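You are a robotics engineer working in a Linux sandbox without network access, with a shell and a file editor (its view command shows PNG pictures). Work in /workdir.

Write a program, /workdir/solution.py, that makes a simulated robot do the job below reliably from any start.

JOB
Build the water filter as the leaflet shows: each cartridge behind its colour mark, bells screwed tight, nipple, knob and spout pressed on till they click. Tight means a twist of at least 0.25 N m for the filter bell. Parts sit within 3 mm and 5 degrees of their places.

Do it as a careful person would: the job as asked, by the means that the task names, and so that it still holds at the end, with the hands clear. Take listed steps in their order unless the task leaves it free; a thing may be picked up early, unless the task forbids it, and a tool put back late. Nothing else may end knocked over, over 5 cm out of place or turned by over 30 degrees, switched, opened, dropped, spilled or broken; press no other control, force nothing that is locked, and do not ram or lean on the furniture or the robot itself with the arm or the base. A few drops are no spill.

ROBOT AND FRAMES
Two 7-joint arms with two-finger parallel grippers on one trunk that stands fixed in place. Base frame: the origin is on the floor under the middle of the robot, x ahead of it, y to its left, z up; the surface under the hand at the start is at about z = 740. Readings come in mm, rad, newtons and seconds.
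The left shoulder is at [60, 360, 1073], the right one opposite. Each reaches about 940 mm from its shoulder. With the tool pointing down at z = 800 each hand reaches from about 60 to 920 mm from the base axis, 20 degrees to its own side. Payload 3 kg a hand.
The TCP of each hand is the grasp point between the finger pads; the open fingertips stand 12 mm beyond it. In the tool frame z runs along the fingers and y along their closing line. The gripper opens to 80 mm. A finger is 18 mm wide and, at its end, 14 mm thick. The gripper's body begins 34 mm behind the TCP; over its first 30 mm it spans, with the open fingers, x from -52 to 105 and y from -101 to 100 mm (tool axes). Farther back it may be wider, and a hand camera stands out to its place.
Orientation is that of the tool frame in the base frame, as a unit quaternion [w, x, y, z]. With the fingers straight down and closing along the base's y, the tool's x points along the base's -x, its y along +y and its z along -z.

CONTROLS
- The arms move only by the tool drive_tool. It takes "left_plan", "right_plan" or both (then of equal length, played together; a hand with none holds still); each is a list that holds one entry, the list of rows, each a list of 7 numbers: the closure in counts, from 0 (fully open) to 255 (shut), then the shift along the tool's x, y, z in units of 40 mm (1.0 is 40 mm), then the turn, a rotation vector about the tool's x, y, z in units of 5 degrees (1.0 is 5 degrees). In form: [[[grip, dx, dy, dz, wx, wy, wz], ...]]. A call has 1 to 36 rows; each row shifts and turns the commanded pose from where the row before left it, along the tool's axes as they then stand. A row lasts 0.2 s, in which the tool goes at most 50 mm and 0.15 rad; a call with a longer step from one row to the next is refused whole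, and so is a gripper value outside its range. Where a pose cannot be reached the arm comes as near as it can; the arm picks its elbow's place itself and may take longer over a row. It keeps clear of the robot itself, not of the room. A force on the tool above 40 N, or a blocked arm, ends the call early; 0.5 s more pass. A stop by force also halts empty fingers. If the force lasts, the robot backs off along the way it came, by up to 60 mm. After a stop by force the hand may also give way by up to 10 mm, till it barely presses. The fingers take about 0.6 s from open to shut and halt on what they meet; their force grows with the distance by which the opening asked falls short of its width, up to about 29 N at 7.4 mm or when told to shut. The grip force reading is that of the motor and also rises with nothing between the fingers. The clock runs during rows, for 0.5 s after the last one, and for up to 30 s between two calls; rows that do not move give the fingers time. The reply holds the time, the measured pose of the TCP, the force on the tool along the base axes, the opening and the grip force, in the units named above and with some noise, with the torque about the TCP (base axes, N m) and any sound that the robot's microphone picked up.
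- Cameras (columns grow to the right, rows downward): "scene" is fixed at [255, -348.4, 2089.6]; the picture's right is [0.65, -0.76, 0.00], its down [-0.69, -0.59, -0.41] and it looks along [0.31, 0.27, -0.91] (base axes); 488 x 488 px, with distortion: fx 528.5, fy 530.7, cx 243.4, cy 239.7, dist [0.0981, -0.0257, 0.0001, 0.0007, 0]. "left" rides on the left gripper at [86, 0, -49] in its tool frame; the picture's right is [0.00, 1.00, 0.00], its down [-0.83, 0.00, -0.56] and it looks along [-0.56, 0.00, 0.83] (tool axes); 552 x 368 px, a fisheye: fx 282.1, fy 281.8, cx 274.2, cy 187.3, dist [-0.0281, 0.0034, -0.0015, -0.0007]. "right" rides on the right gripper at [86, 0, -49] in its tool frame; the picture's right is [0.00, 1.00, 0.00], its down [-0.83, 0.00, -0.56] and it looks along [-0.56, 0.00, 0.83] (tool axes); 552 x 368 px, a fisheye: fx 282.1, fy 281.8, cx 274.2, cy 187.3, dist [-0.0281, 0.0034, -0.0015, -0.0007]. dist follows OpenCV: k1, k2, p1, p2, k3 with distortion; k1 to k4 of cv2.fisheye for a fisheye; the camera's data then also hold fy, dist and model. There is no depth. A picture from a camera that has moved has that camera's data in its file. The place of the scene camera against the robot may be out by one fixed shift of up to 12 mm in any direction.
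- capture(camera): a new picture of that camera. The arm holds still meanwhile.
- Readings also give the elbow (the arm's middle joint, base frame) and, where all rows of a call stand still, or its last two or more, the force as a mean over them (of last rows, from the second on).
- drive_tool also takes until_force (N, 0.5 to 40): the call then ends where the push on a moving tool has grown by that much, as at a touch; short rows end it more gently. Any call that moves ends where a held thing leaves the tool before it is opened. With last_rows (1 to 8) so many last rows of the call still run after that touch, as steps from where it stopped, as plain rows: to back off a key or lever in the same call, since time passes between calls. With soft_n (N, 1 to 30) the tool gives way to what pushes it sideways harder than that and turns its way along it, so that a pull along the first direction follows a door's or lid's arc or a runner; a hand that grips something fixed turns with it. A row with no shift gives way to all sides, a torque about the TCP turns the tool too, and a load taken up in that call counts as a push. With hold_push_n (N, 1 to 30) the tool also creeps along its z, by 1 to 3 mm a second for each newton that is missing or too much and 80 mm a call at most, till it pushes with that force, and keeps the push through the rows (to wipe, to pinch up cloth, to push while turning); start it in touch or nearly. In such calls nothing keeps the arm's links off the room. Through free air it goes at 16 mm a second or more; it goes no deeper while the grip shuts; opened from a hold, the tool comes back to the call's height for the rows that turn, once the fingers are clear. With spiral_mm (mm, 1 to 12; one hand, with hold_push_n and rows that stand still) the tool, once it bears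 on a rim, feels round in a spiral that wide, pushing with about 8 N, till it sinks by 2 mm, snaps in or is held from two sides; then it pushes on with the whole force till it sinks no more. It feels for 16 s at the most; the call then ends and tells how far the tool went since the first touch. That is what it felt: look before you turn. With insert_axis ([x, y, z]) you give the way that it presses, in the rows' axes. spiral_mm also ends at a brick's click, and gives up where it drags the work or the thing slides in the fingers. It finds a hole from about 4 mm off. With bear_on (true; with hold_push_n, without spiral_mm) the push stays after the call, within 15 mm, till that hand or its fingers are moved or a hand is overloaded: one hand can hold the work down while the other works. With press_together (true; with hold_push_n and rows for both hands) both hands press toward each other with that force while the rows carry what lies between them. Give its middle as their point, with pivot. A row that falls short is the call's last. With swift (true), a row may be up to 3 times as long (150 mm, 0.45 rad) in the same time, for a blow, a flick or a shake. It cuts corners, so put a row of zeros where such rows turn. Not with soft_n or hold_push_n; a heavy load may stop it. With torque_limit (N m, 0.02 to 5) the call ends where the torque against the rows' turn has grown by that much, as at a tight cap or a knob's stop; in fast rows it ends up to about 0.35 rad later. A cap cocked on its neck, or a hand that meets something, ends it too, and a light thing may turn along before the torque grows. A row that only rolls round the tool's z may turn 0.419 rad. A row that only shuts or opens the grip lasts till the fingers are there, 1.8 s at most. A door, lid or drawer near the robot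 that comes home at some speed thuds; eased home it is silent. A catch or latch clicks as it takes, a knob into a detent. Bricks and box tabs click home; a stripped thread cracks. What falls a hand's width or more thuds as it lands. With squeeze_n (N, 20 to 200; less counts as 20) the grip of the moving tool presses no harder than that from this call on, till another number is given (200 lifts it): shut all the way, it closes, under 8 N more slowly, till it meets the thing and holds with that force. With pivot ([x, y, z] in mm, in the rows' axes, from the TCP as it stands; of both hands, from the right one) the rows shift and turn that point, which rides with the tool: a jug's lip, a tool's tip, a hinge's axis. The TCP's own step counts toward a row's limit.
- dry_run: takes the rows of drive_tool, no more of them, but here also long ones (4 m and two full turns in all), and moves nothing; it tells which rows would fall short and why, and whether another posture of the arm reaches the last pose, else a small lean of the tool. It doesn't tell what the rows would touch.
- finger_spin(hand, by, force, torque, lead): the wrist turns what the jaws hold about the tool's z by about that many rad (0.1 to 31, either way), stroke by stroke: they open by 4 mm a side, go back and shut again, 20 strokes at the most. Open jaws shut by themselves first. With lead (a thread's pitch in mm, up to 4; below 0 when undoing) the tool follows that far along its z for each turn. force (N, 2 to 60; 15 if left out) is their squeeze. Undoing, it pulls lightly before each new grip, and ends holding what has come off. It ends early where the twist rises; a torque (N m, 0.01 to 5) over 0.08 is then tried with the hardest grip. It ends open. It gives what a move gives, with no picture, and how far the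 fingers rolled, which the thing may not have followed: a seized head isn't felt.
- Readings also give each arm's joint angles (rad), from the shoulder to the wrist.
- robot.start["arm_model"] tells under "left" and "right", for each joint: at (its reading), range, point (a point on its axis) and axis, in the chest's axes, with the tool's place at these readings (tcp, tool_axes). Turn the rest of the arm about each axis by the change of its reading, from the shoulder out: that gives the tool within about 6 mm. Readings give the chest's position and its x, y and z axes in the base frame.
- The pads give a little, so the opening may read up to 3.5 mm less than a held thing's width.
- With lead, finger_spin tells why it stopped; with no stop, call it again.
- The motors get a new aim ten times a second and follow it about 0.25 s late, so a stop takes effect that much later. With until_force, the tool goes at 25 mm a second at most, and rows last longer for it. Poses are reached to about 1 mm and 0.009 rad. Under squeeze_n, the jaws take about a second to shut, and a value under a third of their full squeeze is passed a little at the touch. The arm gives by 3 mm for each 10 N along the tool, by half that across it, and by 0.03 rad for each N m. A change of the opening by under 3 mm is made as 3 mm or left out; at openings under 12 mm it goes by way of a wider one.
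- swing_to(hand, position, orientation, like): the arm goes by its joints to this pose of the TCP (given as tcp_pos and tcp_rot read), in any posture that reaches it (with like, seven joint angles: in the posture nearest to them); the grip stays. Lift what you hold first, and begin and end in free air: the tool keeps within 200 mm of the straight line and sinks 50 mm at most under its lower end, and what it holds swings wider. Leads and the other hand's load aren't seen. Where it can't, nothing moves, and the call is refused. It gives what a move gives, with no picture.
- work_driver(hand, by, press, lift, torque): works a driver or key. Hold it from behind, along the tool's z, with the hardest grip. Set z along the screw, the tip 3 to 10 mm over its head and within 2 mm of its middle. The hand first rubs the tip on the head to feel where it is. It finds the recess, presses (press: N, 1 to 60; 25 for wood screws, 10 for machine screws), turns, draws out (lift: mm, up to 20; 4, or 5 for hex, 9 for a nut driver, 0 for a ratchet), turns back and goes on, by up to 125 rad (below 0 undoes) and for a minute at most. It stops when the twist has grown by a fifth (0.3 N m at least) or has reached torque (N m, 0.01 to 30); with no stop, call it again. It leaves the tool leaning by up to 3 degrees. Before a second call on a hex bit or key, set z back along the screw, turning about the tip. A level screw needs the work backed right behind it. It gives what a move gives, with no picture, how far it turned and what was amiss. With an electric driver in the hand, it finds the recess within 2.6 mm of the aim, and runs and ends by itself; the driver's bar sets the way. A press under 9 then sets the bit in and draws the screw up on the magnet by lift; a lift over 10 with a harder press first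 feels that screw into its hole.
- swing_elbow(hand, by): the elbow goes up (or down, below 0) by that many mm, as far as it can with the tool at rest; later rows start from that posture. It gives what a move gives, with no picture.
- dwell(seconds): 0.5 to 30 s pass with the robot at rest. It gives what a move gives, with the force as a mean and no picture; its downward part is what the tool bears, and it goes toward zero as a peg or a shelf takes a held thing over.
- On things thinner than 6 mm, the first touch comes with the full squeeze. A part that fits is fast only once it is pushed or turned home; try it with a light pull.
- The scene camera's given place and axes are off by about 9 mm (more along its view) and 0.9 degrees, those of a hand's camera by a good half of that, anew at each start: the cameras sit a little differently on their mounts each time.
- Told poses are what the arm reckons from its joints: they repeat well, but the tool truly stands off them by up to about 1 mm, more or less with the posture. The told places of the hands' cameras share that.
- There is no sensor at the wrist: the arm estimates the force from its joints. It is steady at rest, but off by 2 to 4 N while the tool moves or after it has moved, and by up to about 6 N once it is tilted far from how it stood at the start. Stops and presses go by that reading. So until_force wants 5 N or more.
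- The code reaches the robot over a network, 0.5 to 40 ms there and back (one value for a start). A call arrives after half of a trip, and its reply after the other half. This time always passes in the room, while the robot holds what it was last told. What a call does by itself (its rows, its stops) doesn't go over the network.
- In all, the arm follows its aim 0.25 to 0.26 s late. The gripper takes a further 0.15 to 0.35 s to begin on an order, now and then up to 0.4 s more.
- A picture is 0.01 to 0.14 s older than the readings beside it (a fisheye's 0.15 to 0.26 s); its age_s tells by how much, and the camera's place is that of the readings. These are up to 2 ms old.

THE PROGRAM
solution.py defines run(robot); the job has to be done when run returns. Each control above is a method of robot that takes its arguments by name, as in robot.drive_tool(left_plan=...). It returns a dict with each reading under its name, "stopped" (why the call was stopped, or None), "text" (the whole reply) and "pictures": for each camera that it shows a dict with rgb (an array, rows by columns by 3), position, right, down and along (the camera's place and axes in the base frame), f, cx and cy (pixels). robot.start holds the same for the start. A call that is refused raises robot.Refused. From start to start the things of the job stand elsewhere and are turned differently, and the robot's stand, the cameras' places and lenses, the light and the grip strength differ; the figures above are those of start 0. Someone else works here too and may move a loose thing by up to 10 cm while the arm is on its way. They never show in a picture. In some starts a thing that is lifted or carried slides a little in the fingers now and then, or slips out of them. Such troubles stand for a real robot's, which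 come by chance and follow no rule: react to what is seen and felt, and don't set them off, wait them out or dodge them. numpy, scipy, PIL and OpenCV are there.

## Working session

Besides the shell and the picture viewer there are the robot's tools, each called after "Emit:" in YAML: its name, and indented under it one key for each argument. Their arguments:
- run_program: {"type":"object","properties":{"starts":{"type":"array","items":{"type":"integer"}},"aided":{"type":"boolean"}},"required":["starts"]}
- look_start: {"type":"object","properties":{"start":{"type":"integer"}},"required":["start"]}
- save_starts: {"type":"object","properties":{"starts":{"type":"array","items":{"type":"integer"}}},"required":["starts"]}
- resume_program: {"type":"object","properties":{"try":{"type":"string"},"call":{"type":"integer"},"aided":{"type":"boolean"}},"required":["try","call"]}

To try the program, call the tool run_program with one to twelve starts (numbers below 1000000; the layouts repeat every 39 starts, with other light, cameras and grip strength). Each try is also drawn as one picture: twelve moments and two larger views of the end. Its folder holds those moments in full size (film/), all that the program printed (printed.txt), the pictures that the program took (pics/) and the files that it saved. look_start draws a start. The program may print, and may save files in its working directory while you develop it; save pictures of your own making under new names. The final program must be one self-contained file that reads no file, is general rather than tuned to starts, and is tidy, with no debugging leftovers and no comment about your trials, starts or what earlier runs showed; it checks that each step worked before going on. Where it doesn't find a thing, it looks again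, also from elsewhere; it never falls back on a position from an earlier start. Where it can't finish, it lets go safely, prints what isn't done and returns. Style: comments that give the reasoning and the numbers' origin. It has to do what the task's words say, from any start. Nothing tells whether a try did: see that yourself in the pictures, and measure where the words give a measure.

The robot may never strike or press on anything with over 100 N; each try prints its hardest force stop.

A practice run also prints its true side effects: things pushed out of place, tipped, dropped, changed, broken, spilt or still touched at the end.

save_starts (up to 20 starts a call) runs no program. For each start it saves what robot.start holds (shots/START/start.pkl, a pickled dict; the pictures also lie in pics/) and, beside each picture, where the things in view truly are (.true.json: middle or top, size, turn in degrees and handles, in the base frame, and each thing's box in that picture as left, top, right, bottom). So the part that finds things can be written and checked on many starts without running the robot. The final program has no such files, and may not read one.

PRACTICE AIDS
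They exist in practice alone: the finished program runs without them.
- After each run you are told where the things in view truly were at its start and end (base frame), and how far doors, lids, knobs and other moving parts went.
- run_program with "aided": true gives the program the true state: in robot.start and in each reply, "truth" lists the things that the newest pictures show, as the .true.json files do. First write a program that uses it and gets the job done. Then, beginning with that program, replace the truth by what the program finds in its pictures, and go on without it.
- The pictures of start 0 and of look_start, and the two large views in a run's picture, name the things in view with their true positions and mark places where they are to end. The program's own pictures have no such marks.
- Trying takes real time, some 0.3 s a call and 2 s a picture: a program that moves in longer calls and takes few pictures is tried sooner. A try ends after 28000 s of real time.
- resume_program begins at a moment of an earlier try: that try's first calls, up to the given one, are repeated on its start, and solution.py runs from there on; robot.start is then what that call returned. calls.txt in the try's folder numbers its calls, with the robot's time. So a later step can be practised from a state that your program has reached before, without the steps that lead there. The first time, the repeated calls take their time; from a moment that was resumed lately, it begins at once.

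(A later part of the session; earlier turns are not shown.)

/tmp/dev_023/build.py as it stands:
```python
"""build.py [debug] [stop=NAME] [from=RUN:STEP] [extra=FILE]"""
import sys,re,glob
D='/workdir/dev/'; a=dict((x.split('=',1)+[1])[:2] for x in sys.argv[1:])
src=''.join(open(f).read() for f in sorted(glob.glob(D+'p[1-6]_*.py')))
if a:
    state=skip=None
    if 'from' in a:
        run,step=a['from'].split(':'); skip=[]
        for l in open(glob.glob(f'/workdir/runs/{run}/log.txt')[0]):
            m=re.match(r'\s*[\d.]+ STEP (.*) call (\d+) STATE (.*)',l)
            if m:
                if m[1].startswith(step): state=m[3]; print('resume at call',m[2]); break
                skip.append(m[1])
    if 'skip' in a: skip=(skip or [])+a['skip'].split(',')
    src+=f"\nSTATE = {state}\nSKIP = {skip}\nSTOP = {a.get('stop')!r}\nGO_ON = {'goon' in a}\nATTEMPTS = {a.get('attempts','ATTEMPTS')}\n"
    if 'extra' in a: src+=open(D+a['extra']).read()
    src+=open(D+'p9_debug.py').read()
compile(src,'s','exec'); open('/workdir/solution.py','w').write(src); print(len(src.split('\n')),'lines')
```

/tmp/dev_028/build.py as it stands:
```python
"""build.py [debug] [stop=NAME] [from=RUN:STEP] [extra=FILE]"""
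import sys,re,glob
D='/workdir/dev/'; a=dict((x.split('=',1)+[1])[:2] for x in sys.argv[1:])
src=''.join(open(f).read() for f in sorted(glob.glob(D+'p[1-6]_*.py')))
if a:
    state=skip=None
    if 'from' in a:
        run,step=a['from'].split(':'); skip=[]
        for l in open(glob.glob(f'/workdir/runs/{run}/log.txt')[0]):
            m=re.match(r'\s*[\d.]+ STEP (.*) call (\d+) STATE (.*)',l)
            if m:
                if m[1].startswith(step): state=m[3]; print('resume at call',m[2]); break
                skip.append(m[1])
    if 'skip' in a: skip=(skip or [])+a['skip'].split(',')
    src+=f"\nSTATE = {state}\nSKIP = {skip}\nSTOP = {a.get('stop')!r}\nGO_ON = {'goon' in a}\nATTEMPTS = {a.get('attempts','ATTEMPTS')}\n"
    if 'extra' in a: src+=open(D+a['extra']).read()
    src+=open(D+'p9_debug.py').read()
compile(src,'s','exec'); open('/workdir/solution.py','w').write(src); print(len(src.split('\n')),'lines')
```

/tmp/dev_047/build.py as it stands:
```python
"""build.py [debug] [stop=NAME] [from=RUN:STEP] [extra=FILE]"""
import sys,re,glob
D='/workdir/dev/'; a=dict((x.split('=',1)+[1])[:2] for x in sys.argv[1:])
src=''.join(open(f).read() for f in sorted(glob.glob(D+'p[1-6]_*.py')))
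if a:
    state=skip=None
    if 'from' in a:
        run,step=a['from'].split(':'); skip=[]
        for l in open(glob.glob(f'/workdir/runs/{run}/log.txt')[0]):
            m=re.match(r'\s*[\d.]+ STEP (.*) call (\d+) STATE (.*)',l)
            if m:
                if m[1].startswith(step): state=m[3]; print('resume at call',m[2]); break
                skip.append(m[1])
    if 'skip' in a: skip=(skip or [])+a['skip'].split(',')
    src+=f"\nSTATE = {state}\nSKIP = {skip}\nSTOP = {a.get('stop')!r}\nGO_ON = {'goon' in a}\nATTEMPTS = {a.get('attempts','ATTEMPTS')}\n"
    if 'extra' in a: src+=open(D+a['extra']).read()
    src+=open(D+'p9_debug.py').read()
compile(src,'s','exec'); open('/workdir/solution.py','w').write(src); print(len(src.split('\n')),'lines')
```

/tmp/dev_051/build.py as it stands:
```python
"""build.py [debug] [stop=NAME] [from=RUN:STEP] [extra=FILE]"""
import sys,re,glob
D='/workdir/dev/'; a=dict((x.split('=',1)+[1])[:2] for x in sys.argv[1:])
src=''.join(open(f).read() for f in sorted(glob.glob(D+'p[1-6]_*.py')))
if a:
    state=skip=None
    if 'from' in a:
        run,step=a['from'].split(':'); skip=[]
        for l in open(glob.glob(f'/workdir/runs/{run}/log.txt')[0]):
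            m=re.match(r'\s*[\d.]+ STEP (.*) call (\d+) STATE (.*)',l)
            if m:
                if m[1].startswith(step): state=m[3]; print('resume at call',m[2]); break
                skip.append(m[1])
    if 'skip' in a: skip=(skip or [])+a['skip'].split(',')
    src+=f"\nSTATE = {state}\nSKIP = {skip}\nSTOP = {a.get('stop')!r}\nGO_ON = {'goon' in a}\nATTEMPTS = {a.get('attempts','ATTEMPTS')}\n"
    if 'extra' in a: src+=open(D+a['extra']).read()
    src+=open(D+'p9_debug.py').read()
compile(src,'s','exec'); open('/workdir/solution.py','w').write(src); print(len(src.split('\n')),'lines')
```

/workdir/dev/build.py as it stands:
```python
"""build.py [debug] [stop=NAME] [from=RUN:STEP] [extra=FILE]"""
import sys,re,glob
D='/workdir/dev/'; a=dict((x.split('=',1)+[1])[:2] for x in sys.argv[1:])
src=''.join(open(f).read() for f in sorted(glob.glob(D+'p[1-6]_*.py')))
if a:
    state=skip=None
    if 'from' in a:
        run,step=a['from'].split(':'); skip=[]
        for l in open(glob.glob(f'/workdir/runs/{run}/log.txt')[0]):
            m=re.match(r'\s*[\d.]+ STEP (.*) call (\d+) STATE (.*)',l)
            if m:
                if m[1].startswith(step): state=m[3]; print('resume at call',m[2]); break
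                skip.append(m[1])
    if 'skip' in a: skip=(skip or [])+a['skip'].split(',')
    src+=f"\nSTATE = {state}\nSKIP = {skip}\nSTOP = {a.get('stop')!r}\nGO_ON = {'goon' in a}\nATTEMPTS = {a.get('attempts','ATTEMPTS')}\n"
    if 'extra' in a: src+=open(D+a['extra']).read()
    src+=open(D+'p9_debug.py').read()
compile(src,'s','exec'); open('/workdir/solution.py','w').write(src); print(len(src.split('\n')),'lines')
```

Emit:
run_program:
  starts: [1100,1101,1102,1103,1104,1105,1106,1107]
  aided: true

```text
start 1100: the program ran to its end; ended at 275 s after 157 calls; force stops 0; side effects: none; picture: runs/056_start1100/film.png
truly, at the start (base frame, mm): filter base middle [682.0, 72.0, 769.0], turned -86.0 degrees; seal ring middle [662.0, 491.0, 754.0], turned -102.0 degrees; sediment cartridge middle [828.0, 365.0, 792.0], turned -102.0 degrees; seal ring middle [644.0, 404.0, 754.0], turned -102.0 degrees; carbon cartridge middle [810.0, 279.0, 792.0], turned -102.0 degrees; seal ring middle [626.0, 318.0, 754.0], turned -102.0 degrees; ceramic cartridge middle [846.0, 451.0, 792.0], turned -102.0 degrees; filter bell middle [810.0, -139.0, 804.0], turned -89.0 degrees; filter bell middle [811.0, -227.0, 804.0], turned -89.0 degrees; filter bell middle [813.0, -315.0, 804.0], turned -89.0 degrees; hose nipple middle [725.0, 316.0, 770.0], turned -102.0 degrees; swan spout middle [657.0, -281.0, 817.0], turned 1.0 degrees; tap knob middle [635.0, -160.0, 755.0], turned -89.0 degrees; aluminium tray middle [740.0, 384.0, 749.0], turned -102.0 degrees; baking tray middle [726.0, -228.0, 749.0], turned -89.0 degrees
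truly, at the end (base frame, mm): filter base middle [682.0, 73.0, 769.0], turned -86.0 degrees; seal ring middle [713.0, -12.0, 776.0], turned -119.0 degrees; sediment cartridge middle [828.0, 365.0, 792.0], turned -102.0 degrees; seal ring middle [700.0, 160.0, 776.0], turned -119.0 degrees; carbon cartridge middle [810.0, 279.0, 792.0], turned -102.0 degrees; seal ring middle [707.0, 75.0, 776.0], turned -119.0 degrees; ceramic cartridge middle [846.0, 451.0, 792.0], turned -102.0 degrees; filter bell middle [810.0, -139.0, 804.0], turned -89.0 degrees; filter bell middle [811.0, -227.0, 804.0], turned -89.0 degrees; filter bell middle [813.0, -315.0, 804.0], turned -89.0 degrees; hose nipple middle [725.0, 316.0, 770.0], turned -102.0 degrees; swan spout middle [657.0, -281.0, 817.0], turned 1.0 degrees; tap knob middle [635.0, -160.0, 755.0], turned -89.0 degrees; aluminium tray middle [740.0, 384.0, 749.0], turned -102.0 degrees; filter leaflet middle [1006.0, 66.0, 873.0], turned -90.0 degrees; baking tray middle [726.0, -228.0, 749.0], turned -89.0 degrees
243 seal ring 1: the ring does not lie flat round the neck
end 275 s, 157 calls

start 1101: the program ran to its end; ended at 226 s after 129 calls; force stops 0; side effects: none; picture: runs/056_start1101/film.png
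truly, at the start (base frame, mm): filter base middle [710.0, -70.0, 769.0], turned -90.0 degrees; seal ring middle [662.0, 341.0, 754.0], turned -102.0 degrees; sediment cartridge middle [828.0, 215.0, 792.0], turned -102.0 degrees; seal ring middle [644.0, 254.0, 754.0], turned -102.0 degrees; carbon cartridge middle [810.0, 129.0, 792.0], turned -102.0 degrees; seal ring middle [626.0, 168.0, 754.0], turned -102.0 degrees; ceramic cartridge middle [846.0, 301.0, 792.0], turned -102.0 degrees; filter bell middle [821.0, -284.0, 804.0], turned -92.0 degrees; filter bell middle [818.0, -372.0, 804.0], turned -92.0 degrees; filter bell middle [814.0, -460.0, 804.0], turned -92.0 degrees; hose nipple middle [725.0, 166.0, 770.0], turned -102.0 degrees; swan spout middle [660.0, -417.0, 817.0], turned -3.0 degrees; tap knob middle [646.0, -294.0, 755.0], turned -92.0 degrees; baking tray middle [733.0, -368.0, 749.0], turned -92.0 degrees; aluminium tray middle [740.0, 234.0, 749.0], turned -102.0 degrees
truly, at the end (base frame, mm): filter base middle [711.0, -69.0, 769.0], turned -90.0 degrees; seal ring middle [735.0, -70.0, 776.0], turned -119.0 degrees; sediment cartridge middle [828.0, 215.0, 792.0], turned -102.0 degrees; seal ring middle [734.0, 17.0, 776.0], turned -130.0 degrees; carbon cartridge middle [810.0, 129.0, 792.0], turned -102.0 degrees; seal ring middle [734.0, -156.0, 776.0], turned -131.0 degrees; ceramic cartridge middle [846.0, 301.0, 792.0], turned -102.0 degrees; filter bell middle [821.0, -284.0, 804.0], turned -92.0 degrees; filter bell middle [818.0, -372.0, 804.0], turned -92.0 degrees; filter bell middle [814.0, -460.0, 804.0], turned -92.0 degrees; hose nipple middle [725.0, 166.0, 770.0], turned -102.0 degrees; swan spout middle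 [660.0, -417.0, 817.0], turned -3.0 degrees; tap knob middle [646.0, -294.0, 755.0], turned -92.0 degrees; aluminium tray middle [740.0, 234.0, 749.0], turned -102.0 degrees; filter leaflet middle [1006.0, -84.0, 873.0], turned -90.0 degrees; baking tray middle [733.0, -368.0, 749.0], turned -92.0 degrees
end 226 s, 129 calls

start 1102: the program ran to its end; ended at 239 s after 134 calls; force stops 0; side effects: none; picture: runs/056_start1102/film.png
truly, at the start (base frame, mm): filter base middle [660.0, -128.0, 769.0], turned -91.0 degrees; seal ring middle [585.0, 294.0, 754.0], turned -99.0 degrees; sediment cartridge middle [758.0, 178.0, 792.0], turned -99.0 degrees; seal ring middle [572.0, 207.0, 754.0], turned -99.0 degrees; carbon cartridge middle [744.0, 91.0, 792.0], turned -99.0 degrees; seal ring middle [558.0, 120.0, 754.0], turned -99.0 degrees; ceramic cartridge middle [771.0, 265.0, 792.0], turned -99.0 degrees; filter bell middle [757.0, -340.0, 804.0], turned -90.0 degrees; filter bell middle [757.0, -428.0, 804.0], turned -90.0 degrees; filter bell middle [757.0, -516.0, 804.0], turned -90.0 degrees; hose nipple middle [658.0, 123.0, 770.0], turned -99.0 degrees; swan spout middle [601.0, -480.0, 817.0], turned 0.0 degrees; tap knob middle [582.0, -358.0, 755.0], turned -90.0 degrees; aluminium tray middle [669.0, 192.0, 749.0], turned -99.0 degrees; baking tray middle [672.0, -428.0, 749.0], turned -90.0 degrees; yellow t-shirt middle [810.0, 483.0, 766.0], its own corners (two of the hem, then the upper outer ends) [[775.0, 500.0, 742.0], [761.0, 481.0, 742.0], [809.0, 397.0, 741.0], [723.0, 580.0, 741.0]], the middle of its top edge [820.0, 537.0, 741.0], 24% lying open
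truly, at the end (base frame, mm): filter base middle [660.0, -129.0, 769.0], turned -91.0 degrees; seal ring middle [681.0, -215.0, 776.0], turned -134.0 degrees; sediment cartridge middle [758.0, 178.0, 792.0], turned -99.0 degrees; seal ring middle [685.0, -43.0, 776.0], turned -124.0 degrees; carbon cartridge middle [744.0, 91.0, 792.0], turned -99.0 degrees; seal ring middle [683.0, -129.0, 776.0], turned -126.0 degrees; ceramic cartridge middle [771.0, 265.0, 792.0], turned -99.0 degrees; filter bell middle [757.0, -340.0, 804.0], turned -90.0 degrees; filter bell middle [757.0, -428.0, 804.0], turned -90.0 degrees; filter bell middle [757.0, -516.0, 804.0], turned -90.0 degrees; hose nipple middle [658.0, 123.0, 770.0], turned -99.0 degrees; swan spout middle [601.0, -480.0, 817.0], turned 0.0 degrees; tap knob middle [582.0, -358.0, 755.0], turned -90.0 degrees; filter leaflet middle [956.0, -134.0, 873.0], turned -90.0 degrees; aluminium tray middle [669.0, 192.0, 749.0], turned -99.0 degrees; baking tray middle [672.0, -428.0, 749.0], turned -90.0 degrees
end 239 s, 134 calls

start 1103: the program ran to its end; ended at 237 s after 134 calls; force stops 0; side effects: none; picture: runs/056_start1103/film.png
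truly, at the start (base frame, mm): filter base middle [645.0, -26.0, 769.0], turned -89.0 degrees; seal ring middle [612.0, 390.0, 754.0], turned -102.0 degrees; sediment cartridge middle [778.0, 265.0, 792.0], turned -102.0 degrees; seal ring middle [594.0, 304.0, 754.0], turned -102.0 degrees; carbon cartridge middle [760.0, 179.0, 792.0], turned -102.0 degrees; seal ring middle [576.0, 218.0, 754.0], turned -102.0 degrees; ceramic cartridge middle [796.0, 351.0, 792.0], turned -102.0 degrees; filter bell middle [753.0, -259.0, 804.0], turned -93.0 degrees; filter bell middle [748.0, -347.0, 804.0], turned -93.0 degrees; filter bell middle [744.0, -435.0, 804.0], turned -93.0 degrees; hose nipple middle [675.0, 216.0, 770.0], turned -102.0 degrees; swan spout middle [591.0, -391.0, 817.0], turned -3.0 degrees; tap knob middle [577.0, -269.0, 755.0], turned -93.0 degrees; aluminium tray middle [690.0, 284.0, 749.0], turned -102.0 degrees; baking tray middle [664.0, -343.0, 749.0], turned -93.0 degrees
truly, at the end (base frame, mm): filter base middle [646.0, -25.0, 769.0], turned -89.0 degrees; seal ring middle [670.0, -111.0, 776.0], turned -127.0 degrees; sediment cartridge middle [778.0, 265.0, 792.0], turned -102.0 degrees; seal ring middle [668.0, 61.0, 776.0], turned -120.0 degrees; carbon cartridge middle [760.0, 179.0, 792.0], turned -102.0 degrees; seal ring middle [669.0, -24.0, 776.0], turned -124.0 degrees; ceramic cartridge middle [796.0, 351.0, 792.0], turned -102.0 degrees; filter bell middle [753.0, -259.0, 804.0], turned -93.0 degrees; filter bell middle [748.0, -347.0, 804.0], turned -93.0 degrees; filter bell middle [744.0, -435.0, 804.0], turned -93.0 degrees; hose nipple middle [675.0, 216.0, 770.0], turned -102.0 degrees; swan spout middle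 [591.0, -391.0, 817.0], turned -3.0 degrees; tap knob middle [577.0, -269.0, 755.0], turned -93.0 degrees; aluminium tray middle [690.0, 284.0, 749.0], turned -102.0 degrees; filter leaflet middle [956.0, -34.0, 873.0], turned -90.0 degrees; baking tray middle [664.0, -343.0, 749.0], turned -93.0 degrees
end 236 s, 134 calls

start 1104: the program ran to its end; ended at 226 s after 129 calls; force stops 0; side effects: none; picture: runs/056_start1104/film.png
truly, at the start (base frame, mm): filter base middle [737.0, -81.0, 769.0], turned -89.0 degrees; seal ring middle [635.0, 337.0, 754.0], turned -91.0 degrees; sediment cartridge middle [821.0, 244.0, 792.0], turned -91.0 degrees; seal ring middle [633.0, 249.0, 754.0], turned -91.0 degrees; carbon cartridge middle [819.0, 156.0, 792.0], turned -91.0 degrees; seal ring middle [631.0, 161.0, 754.0], turned -91.0 degrees; ceramic cartridge middle [823.0, 332.0, 792.0], turned -91.0 degrees; filter bell middle [796.0, -298.0, 804.0], turned -83.0 degrees; filter bell middle [808.0, -385.0, 804.0], turned -83.0 degrees; filter bell middle [819.0, -472.0, 804.0], turned -83.0 degrees; hose nipple middle [729.0, 177.0, 770.0], turned -91.0 degrees; swan spout middle [661.0, -456.0, 817.0], turned 7.0 degrees; tap knob middle [625.0, -338.0, 755.0], turned -83.0 degrees; aluminium tray middle [731.0, 247.0, 749.0], turned -91.0 degrees; baking tray middle [723.0, -396.0, 749.0], turned -83.0 degrees
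truly, at the end (base frame, mm): filter base middle [738.0, -80.0, 769.0], turned -89.0 degrees; seal ring middle [763.0, -165.0, 776.0], turned -107.0 degrees; sediment cartridge middle [821.0, 244.0, 792.0], turned -91.0 degrees; seal ring middle [760.0, 6.0, 776.0], turned -128.0 degrees; carbon cartridge middle [819.0, 156.0, 792.0], turned -91.0 degrees; seal ring middle [762.0, -80.0, 776.0], turned -117.0 degrees; ceramic cartridge middle [823.0, 332.0, 792.0], turned -91.0 degrees; filter bell middle [796.0, -298.0, 804.0], turned -83.0 degrees; filter bell middle [808.0, -385.0, 804.0], turned -83.0 degrees; filter bell middle [819.0, -472.0, 804.0], turned -83.0 degrees; hose nipple middle [729.0, 177.0, 770.0], turned -91.0 degrees; swan spout middle [661.0, -456.0, 817.0], turned 7.0 degrees; tap knob middle [625.0, -338.0, 755.0], turned -83.0 degrees; filter leaflet middle [1006.0, -84.0, 873.0], turned -90.0 degrees; aluminium tray middle [731.0, 247.0, 749.0], turned -91.0 degrees; baking tray middle [723.0, -396.0, 749.0], turned -83.0 degrees
end 226 s, 129 calls

start 1105: the program ran to its end; ended at 248 s after 143 calls; force stops 0; side effects: none; picture: runs/056_start1105/film.png
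truly, at the start (base frame, mm): filter base middle [761.0, 17.0, 769.0], turned -89.0 degrees; seal ring middle [673.0, 449.0, 754.0], turned -93.0 degrees; sediment cartridge middle [856.0, 350.0, 792.0], turned -93.0 degrees; seal ring middle [668.0, 361.0, 754.0], turned -93.0 degrees; carbon cartridge middle [851.0, 262.0, 792.0], turned -93.0 degrees; seal ring middle [663.0, 273.0, 754.0], turned -93.0 degrees; ceramic cartridge middle [861.0, 438.0, 792.0], turned -93.0 degrees; filter bell middle [843.0, -207.0, 804.0], turned -84.0 degrees; filter bell middle [852.0, -295.0, 804.0], turned -84.0 degrees; filter bell middle [861.0, -382.0, 804.0], turned -84.0 degrees; hose nipple middle [762.0, 286.0, 770.0], turned -93.0 degrees; swan spout middle [703.0, -362.0, 817.0], turned 6.0 degrees; tap knob middle [671.0, -243.0, 755.0], turned -84.0 degrees; aluminium tray middle [766.0, 356.0, 749.0], turned -93.0 degrees; baking tray middle [768.0, -304.0, 749.0], turned -84.0 degrees
truly, at the end (base frame, mm): filter base middle [762.0, 18.0, 769.0], turned -89.0 degrees; seal ring middle [786.0, -67.0, 776.0], turned -123.0 degrees; sediment cartridge middle [856.0, 350.0, 792.0], turned -93.0 degrees; seal ring middle [784.0, 104.0, 776.0], turned -127.0 degrees; carbon cartridge middle [851.0, 262.0, 792.0], turned -93.0 degrees; seal ring middle [786.0, 18.0, 776.0], turned -127.0 degrees; ceramic cartridge middle [861.0, 438.0, 792.0], turned -93.0 degrees; filter bell middle [843.0, -207.0, 804.0], turned -84.0 degrees; filter bell middle [852.0, -295.0, 804.0], turned -84.0 degrees; filter bell middle [861.0, -382.0, 804.0], turned -84.0 degrees; hose nipple middle [762.0, 286.0, 770.0], turned -93.0 degrees; swan spout middle [703.0, -362.0,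 817.0], turned 6.0 degrees; tap knob middle [671.0, -243.0, 755.0], turned -84.0 degrees; filter leaflet middle [1056.0, 16.0, 873.0], turned -90.0 degrees; aluminium tray middle [766.0, 356.0, 749.0], turned -93.0 degrees; baking tray middle [768.0, -304.0, 749.0], turned -84.0 degrees
end 248 s, 143 calls

start 1106: the program ran to its end; ended at 232 s after 134 calls; force stops 0; side effects: none; picture: runs/056_start1106/film.png
truly, at the start (base frame, mm): filter base middle [666.0, -32.0, 769.0], turned -91.0 degrees; seal ring middle [612.0, 390.0, 754.0], turned -102.0 degrees; sediment cartridge middle [778.0, 265.0, 792.0], turned -102.0 degrees; seal ring middle [594.0, 304.0, 754.0], turned -102.0 degrees; carbon cartridge middle [760.0, 179.0, 792.0], turned -102.0 degrees; seal ring middle [576.0, 218.0, 754.0], turned -102.0 degrees; ceramic cartridge middle [796.0, 351.0, 792.0], turned -102.0 degrees; filter bell middle [763.0, -238.0, 804.0], turned -89.0 degrees; filter bell middle [765.0, -326.0, 804.0], turned -89.0 degrees; filter bell middle [768.0, -414.0, 804.0], turned -89.0 degrees; hose nipple middle [675.0, 216.0, 770.0], turned -102.0 degrees; swan spout middle [612.0, -381.0, 817.0], turned 1.0 degrees; tap knob middle [589.0, -260.0, 755.0], turned -89.0 degrees; aluminium tray middle [690.0, 284.0, 749.0], turned -102.0 degrees; baking tray middle [680.0, -328.0, 749.0], turned -89.0 degrees
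truly, at the end (base frame, mm): filter base middle [666.0, -32.0, 769.0], turned -91.0 degrees; seal ring middle [691.0, -33.0, 776.0], turned -127.0 degrees; sediment cartridge middle [778.0, 265.0, 792.0], turned -102.0 degrees; seal ring middle [692.0, 53.0, 776.0], turned -130.0 degrees; carbon cartridge middle [760.0, 179.0, 792.0], turned -102.0 degrees; seal ring middle [688.0, -118.0, 776.0], turned -131.0 degrees; ceramic cartridge middle [796.0, 351.0, 792.0], turned -102.0 degrees; filter bell middle [763.0, -238.0, 804.0], turned -89.0 degrees; filter bell middle [765.0, -326.0, 804.0], turned -89.0 degrees; filter bell middle [768.0, -414.0, 804.0], turned -89.0 degrees; hose nipple middle [675.0, 216.0, 770.0], turned -102.0 degrees; swan spout middle [612.0, -381.0, 817.0], turned 1.0 degrees; tap knob middle [589.0, -260.0, 755.0], turned -89.0 degrees; filter leaflet middle [956.0, -34.0, 873.0], turned -90.0 degrees; aluminium tray middle [690.0, 284.0, 749.0], turned -102.0 degrees; baking tray middle [680.0, -328.0, 749.0], turned -89.0 degrees
end 232 s, 134 calls

start 1107: the program ran to its end; ended at 240 s after 138 calls; force stops 1, the hardest at 40 N; side effects: none; picture: runs/056_start1107/film.png
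truly, at the start (base frame, mm): filter base middle [640.0, -27.0, 769.0], turned -95.0 degrees; seal ring middle [612.0, 390.0, 754.0], turned -102.0 degrees; sediment cartridge middle [778.0, 265.0, 792.0], turned -102.0 degrees; seal ring middle [594.0, 304.0, 754.0], turned -102.0 degrees; carbon cartridge middle [760.0, 179.0, 792.0], turned -102.0 degrees; seal ring middle [576.0, 218.0, 754.0], turned -102.0 degrees; ceramic cartridge middle [796.0, 351.0, 792.0], turned -102.0 degrees; filter bell middle [766.0, -270.0, 804.0], turned -96.0 degrees; filter bell middle [756.0, -357.0, 804.0], turned -96.0 degrees; filter bell middle [746.0, -445.0, 804.0], turned -96.0 degrees; hose nipple middle [675.0, 215.0, 770.0], turned -102.0 degrees; swan spout middle [596.0, -392.0, 817.0], turned -6.0 degrees; tap knob middle [590.0, -268.0, 755.0], turned -96.0 degrees; aluminium tray middle [690.0, 284.0, 749.0], turned -102.0 degrees; baking tray middle [671.0, -348.0, 749.0], turned -96.0 degrees
truly, at the end (base frame, mm): filter base middle [640.0, -28.0, 769.0], turned -96.0 degrees; seal ring middle [664.0, -30.0, 776.0], turned -136.0 degrees; sediment cartridge middle [778.0, 265.0, 792.0], turned -102.0 degrees; seal ring middle [672.0, 56.0, 776.0], turned -136.0 degrees; carbon cartridge middle [760.0, 179.0, 792.0], turned -102.0 degrees; seal ring middle [655.0, -115.0, 776.0], turned -130.0 degrees; ceramic cartridge middle [796.0, 351.0, 792.0], turned -102.0 degrees; filter bell middle [766.0, -270.0, 804.0], turned -96.0 degrees; filter bell middle [756.0, -357.0, 804.0], turned -96.0 degrees; filter bell middle [746.0, -445.0, 804.0], turned -96.0 degrees; hose nipple middle [675.0, 215.0, 770.0], turned -102.0 degrees; swan spout middle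 [596.0, -392.0, 817.0], turned -6.0 degrees; tap knob middle [590.0, -268.0, 755.0], turned -96.0 degrees; aluminium tray middle [690.0, 284.0, 749.0], turned -102.0 degrees; filter leaflet middle [956.0, -34.0, 873.0], turned -90.0 degrees; baking tray middle [671.0, -348.0, 749.0], turned -96.0 degrees
91 caught
end 240 s, 138 calls
```

```bash
cd /workdir; grep -h -E "FREE" runs/056*/log.txt | awk '{printf "%s %.1f | ", $3, $5-$4} END {print ""}'; sed -n '/OFFSET/,+14p' runs/056_start1107/log.txt | head -16 | cut -c1-260
```

```text
True 0.1 | True 0.3 | True -0.4 | True -0.2 | True 0.0 | True 0.7 | True -1.7 | True -4.5 | True -1.0 | True 0.5 | True -0.0 | True -0.7 | True 0.9 | True -3.8 | True -4.0 | True -0.6 | True -1.8 | True -1.9 | True -1.7 | True -0.9 | True -2.1 | False -1.7 | True -1.8 | True 0.3 | True -0.8 | 
  83.7 OFFSET 2.1 1.5
  84.9   #49 l [671.5 -96.8 804. ] hd-38 tl12 e [-0.3   0.39  0.1 ] [-0.01  0.01  0.15] F [-3.28, 0.64, 1.19] o 5.2 g 19.3 
  86.2   #50 l [671.6 -96.9 802.3] hd-39 tl12 e [ 0.1  -0.1   1.07] [ 0.01 -0.01 -0.15] F [-2.25, -1.33, 1.89] o 5.2 g 19.2 
  87.7   #51 l [672.6 -95.5 802.1] hd-38 tl12 e [1.1  1.3  0.87] [0. 0. 0.] F [-0.58, 1.81, 2.46] o 11.9 g 0.1 
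  89.4   #52 l [671.8 -95.1 808.8] hd-38 tl12 e [ 0.3   1.7  -2.43] [ 0.22 -0.08  0.02] F [-0.84, 4.51, -6.03] o 11.9 g 0.1 
  90.7   #53 l [672.9 -95.9 803.8] hd-39 tl12 e [1.4  0.9  2.57] [-0.15 -0.08 -0.05] F [1.5, 3.3, 0.8] o 11.9 g 0.0 
  90.7 FREE False 2.46 0.8
  90.7 PRINT caught
  91.8   #54 l [671.6 -97.5 802.2] hd-39 tl12 e [ 0.1  -0.7   0.97] [-0.15 -0.08 -0.05] F [1.18, 3.72, 1.95] o 7.7 g 0.1 ['stopped in row 1 (left hand): the force on the tool passed its limit at 40 N (the readings are from after the stop); the commanded pose i
  92.7   #55 l [672.3 -95.9 802.3] hd-38 tl12 e [0.7 1.6 0.1] [ 0.1  -0.02  0.16] F [-1.13, 2.01, -0.82] o 12.2 g 0.0 
  94.5   #56 l [671.5 -97.7 812.1] hd-39 tl12 e [-0.1 -0.2 -0.1] [0. 0. 0.] F [-2.08, -0.4, -2.6] o 12.6 g 0.0 
  94.5 FREE True -0.82 -2.6
  98.6   #57 l [ 480.1  381.1 1059.6] hd-0 tl0 e [ 0.1  1.1 -0.4] [-0.23 -0.11 -0.23] F [-1.93, 1.4, -0.79] o 12.6 g 0.0 
 101.2   #58 r [ 657.8 -115.1  939. ] hd22 tl0 e [ 0.62  0.49 -1.  ] [-0.02  0.11 -0.11] F [0.41, -0.18, 1.23] o 80.1 g 0.0 
 101.2      fit base v59 sc 0.85 [639.86 -28.96 740.36] lean [-0.  0.] yaw -95.5 vs exp [-0.13  0.14  0.36] [ 0.   -0.   -0.39] | err [-0.14 -0.96  0.36] tilt 0 yaw -96.0
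 156.4 OFFSET 1.0 -0.0
```

```bash
cd /workdir; python3 dev/build.py; awk '{ if (length($0)>120) print FILENAME": "FNR": "length($0) }' solution.py; cp -r dev /tmp/dev_057; cp solution.py /tmp/solution_057.py
```

```text
1269 lines
```

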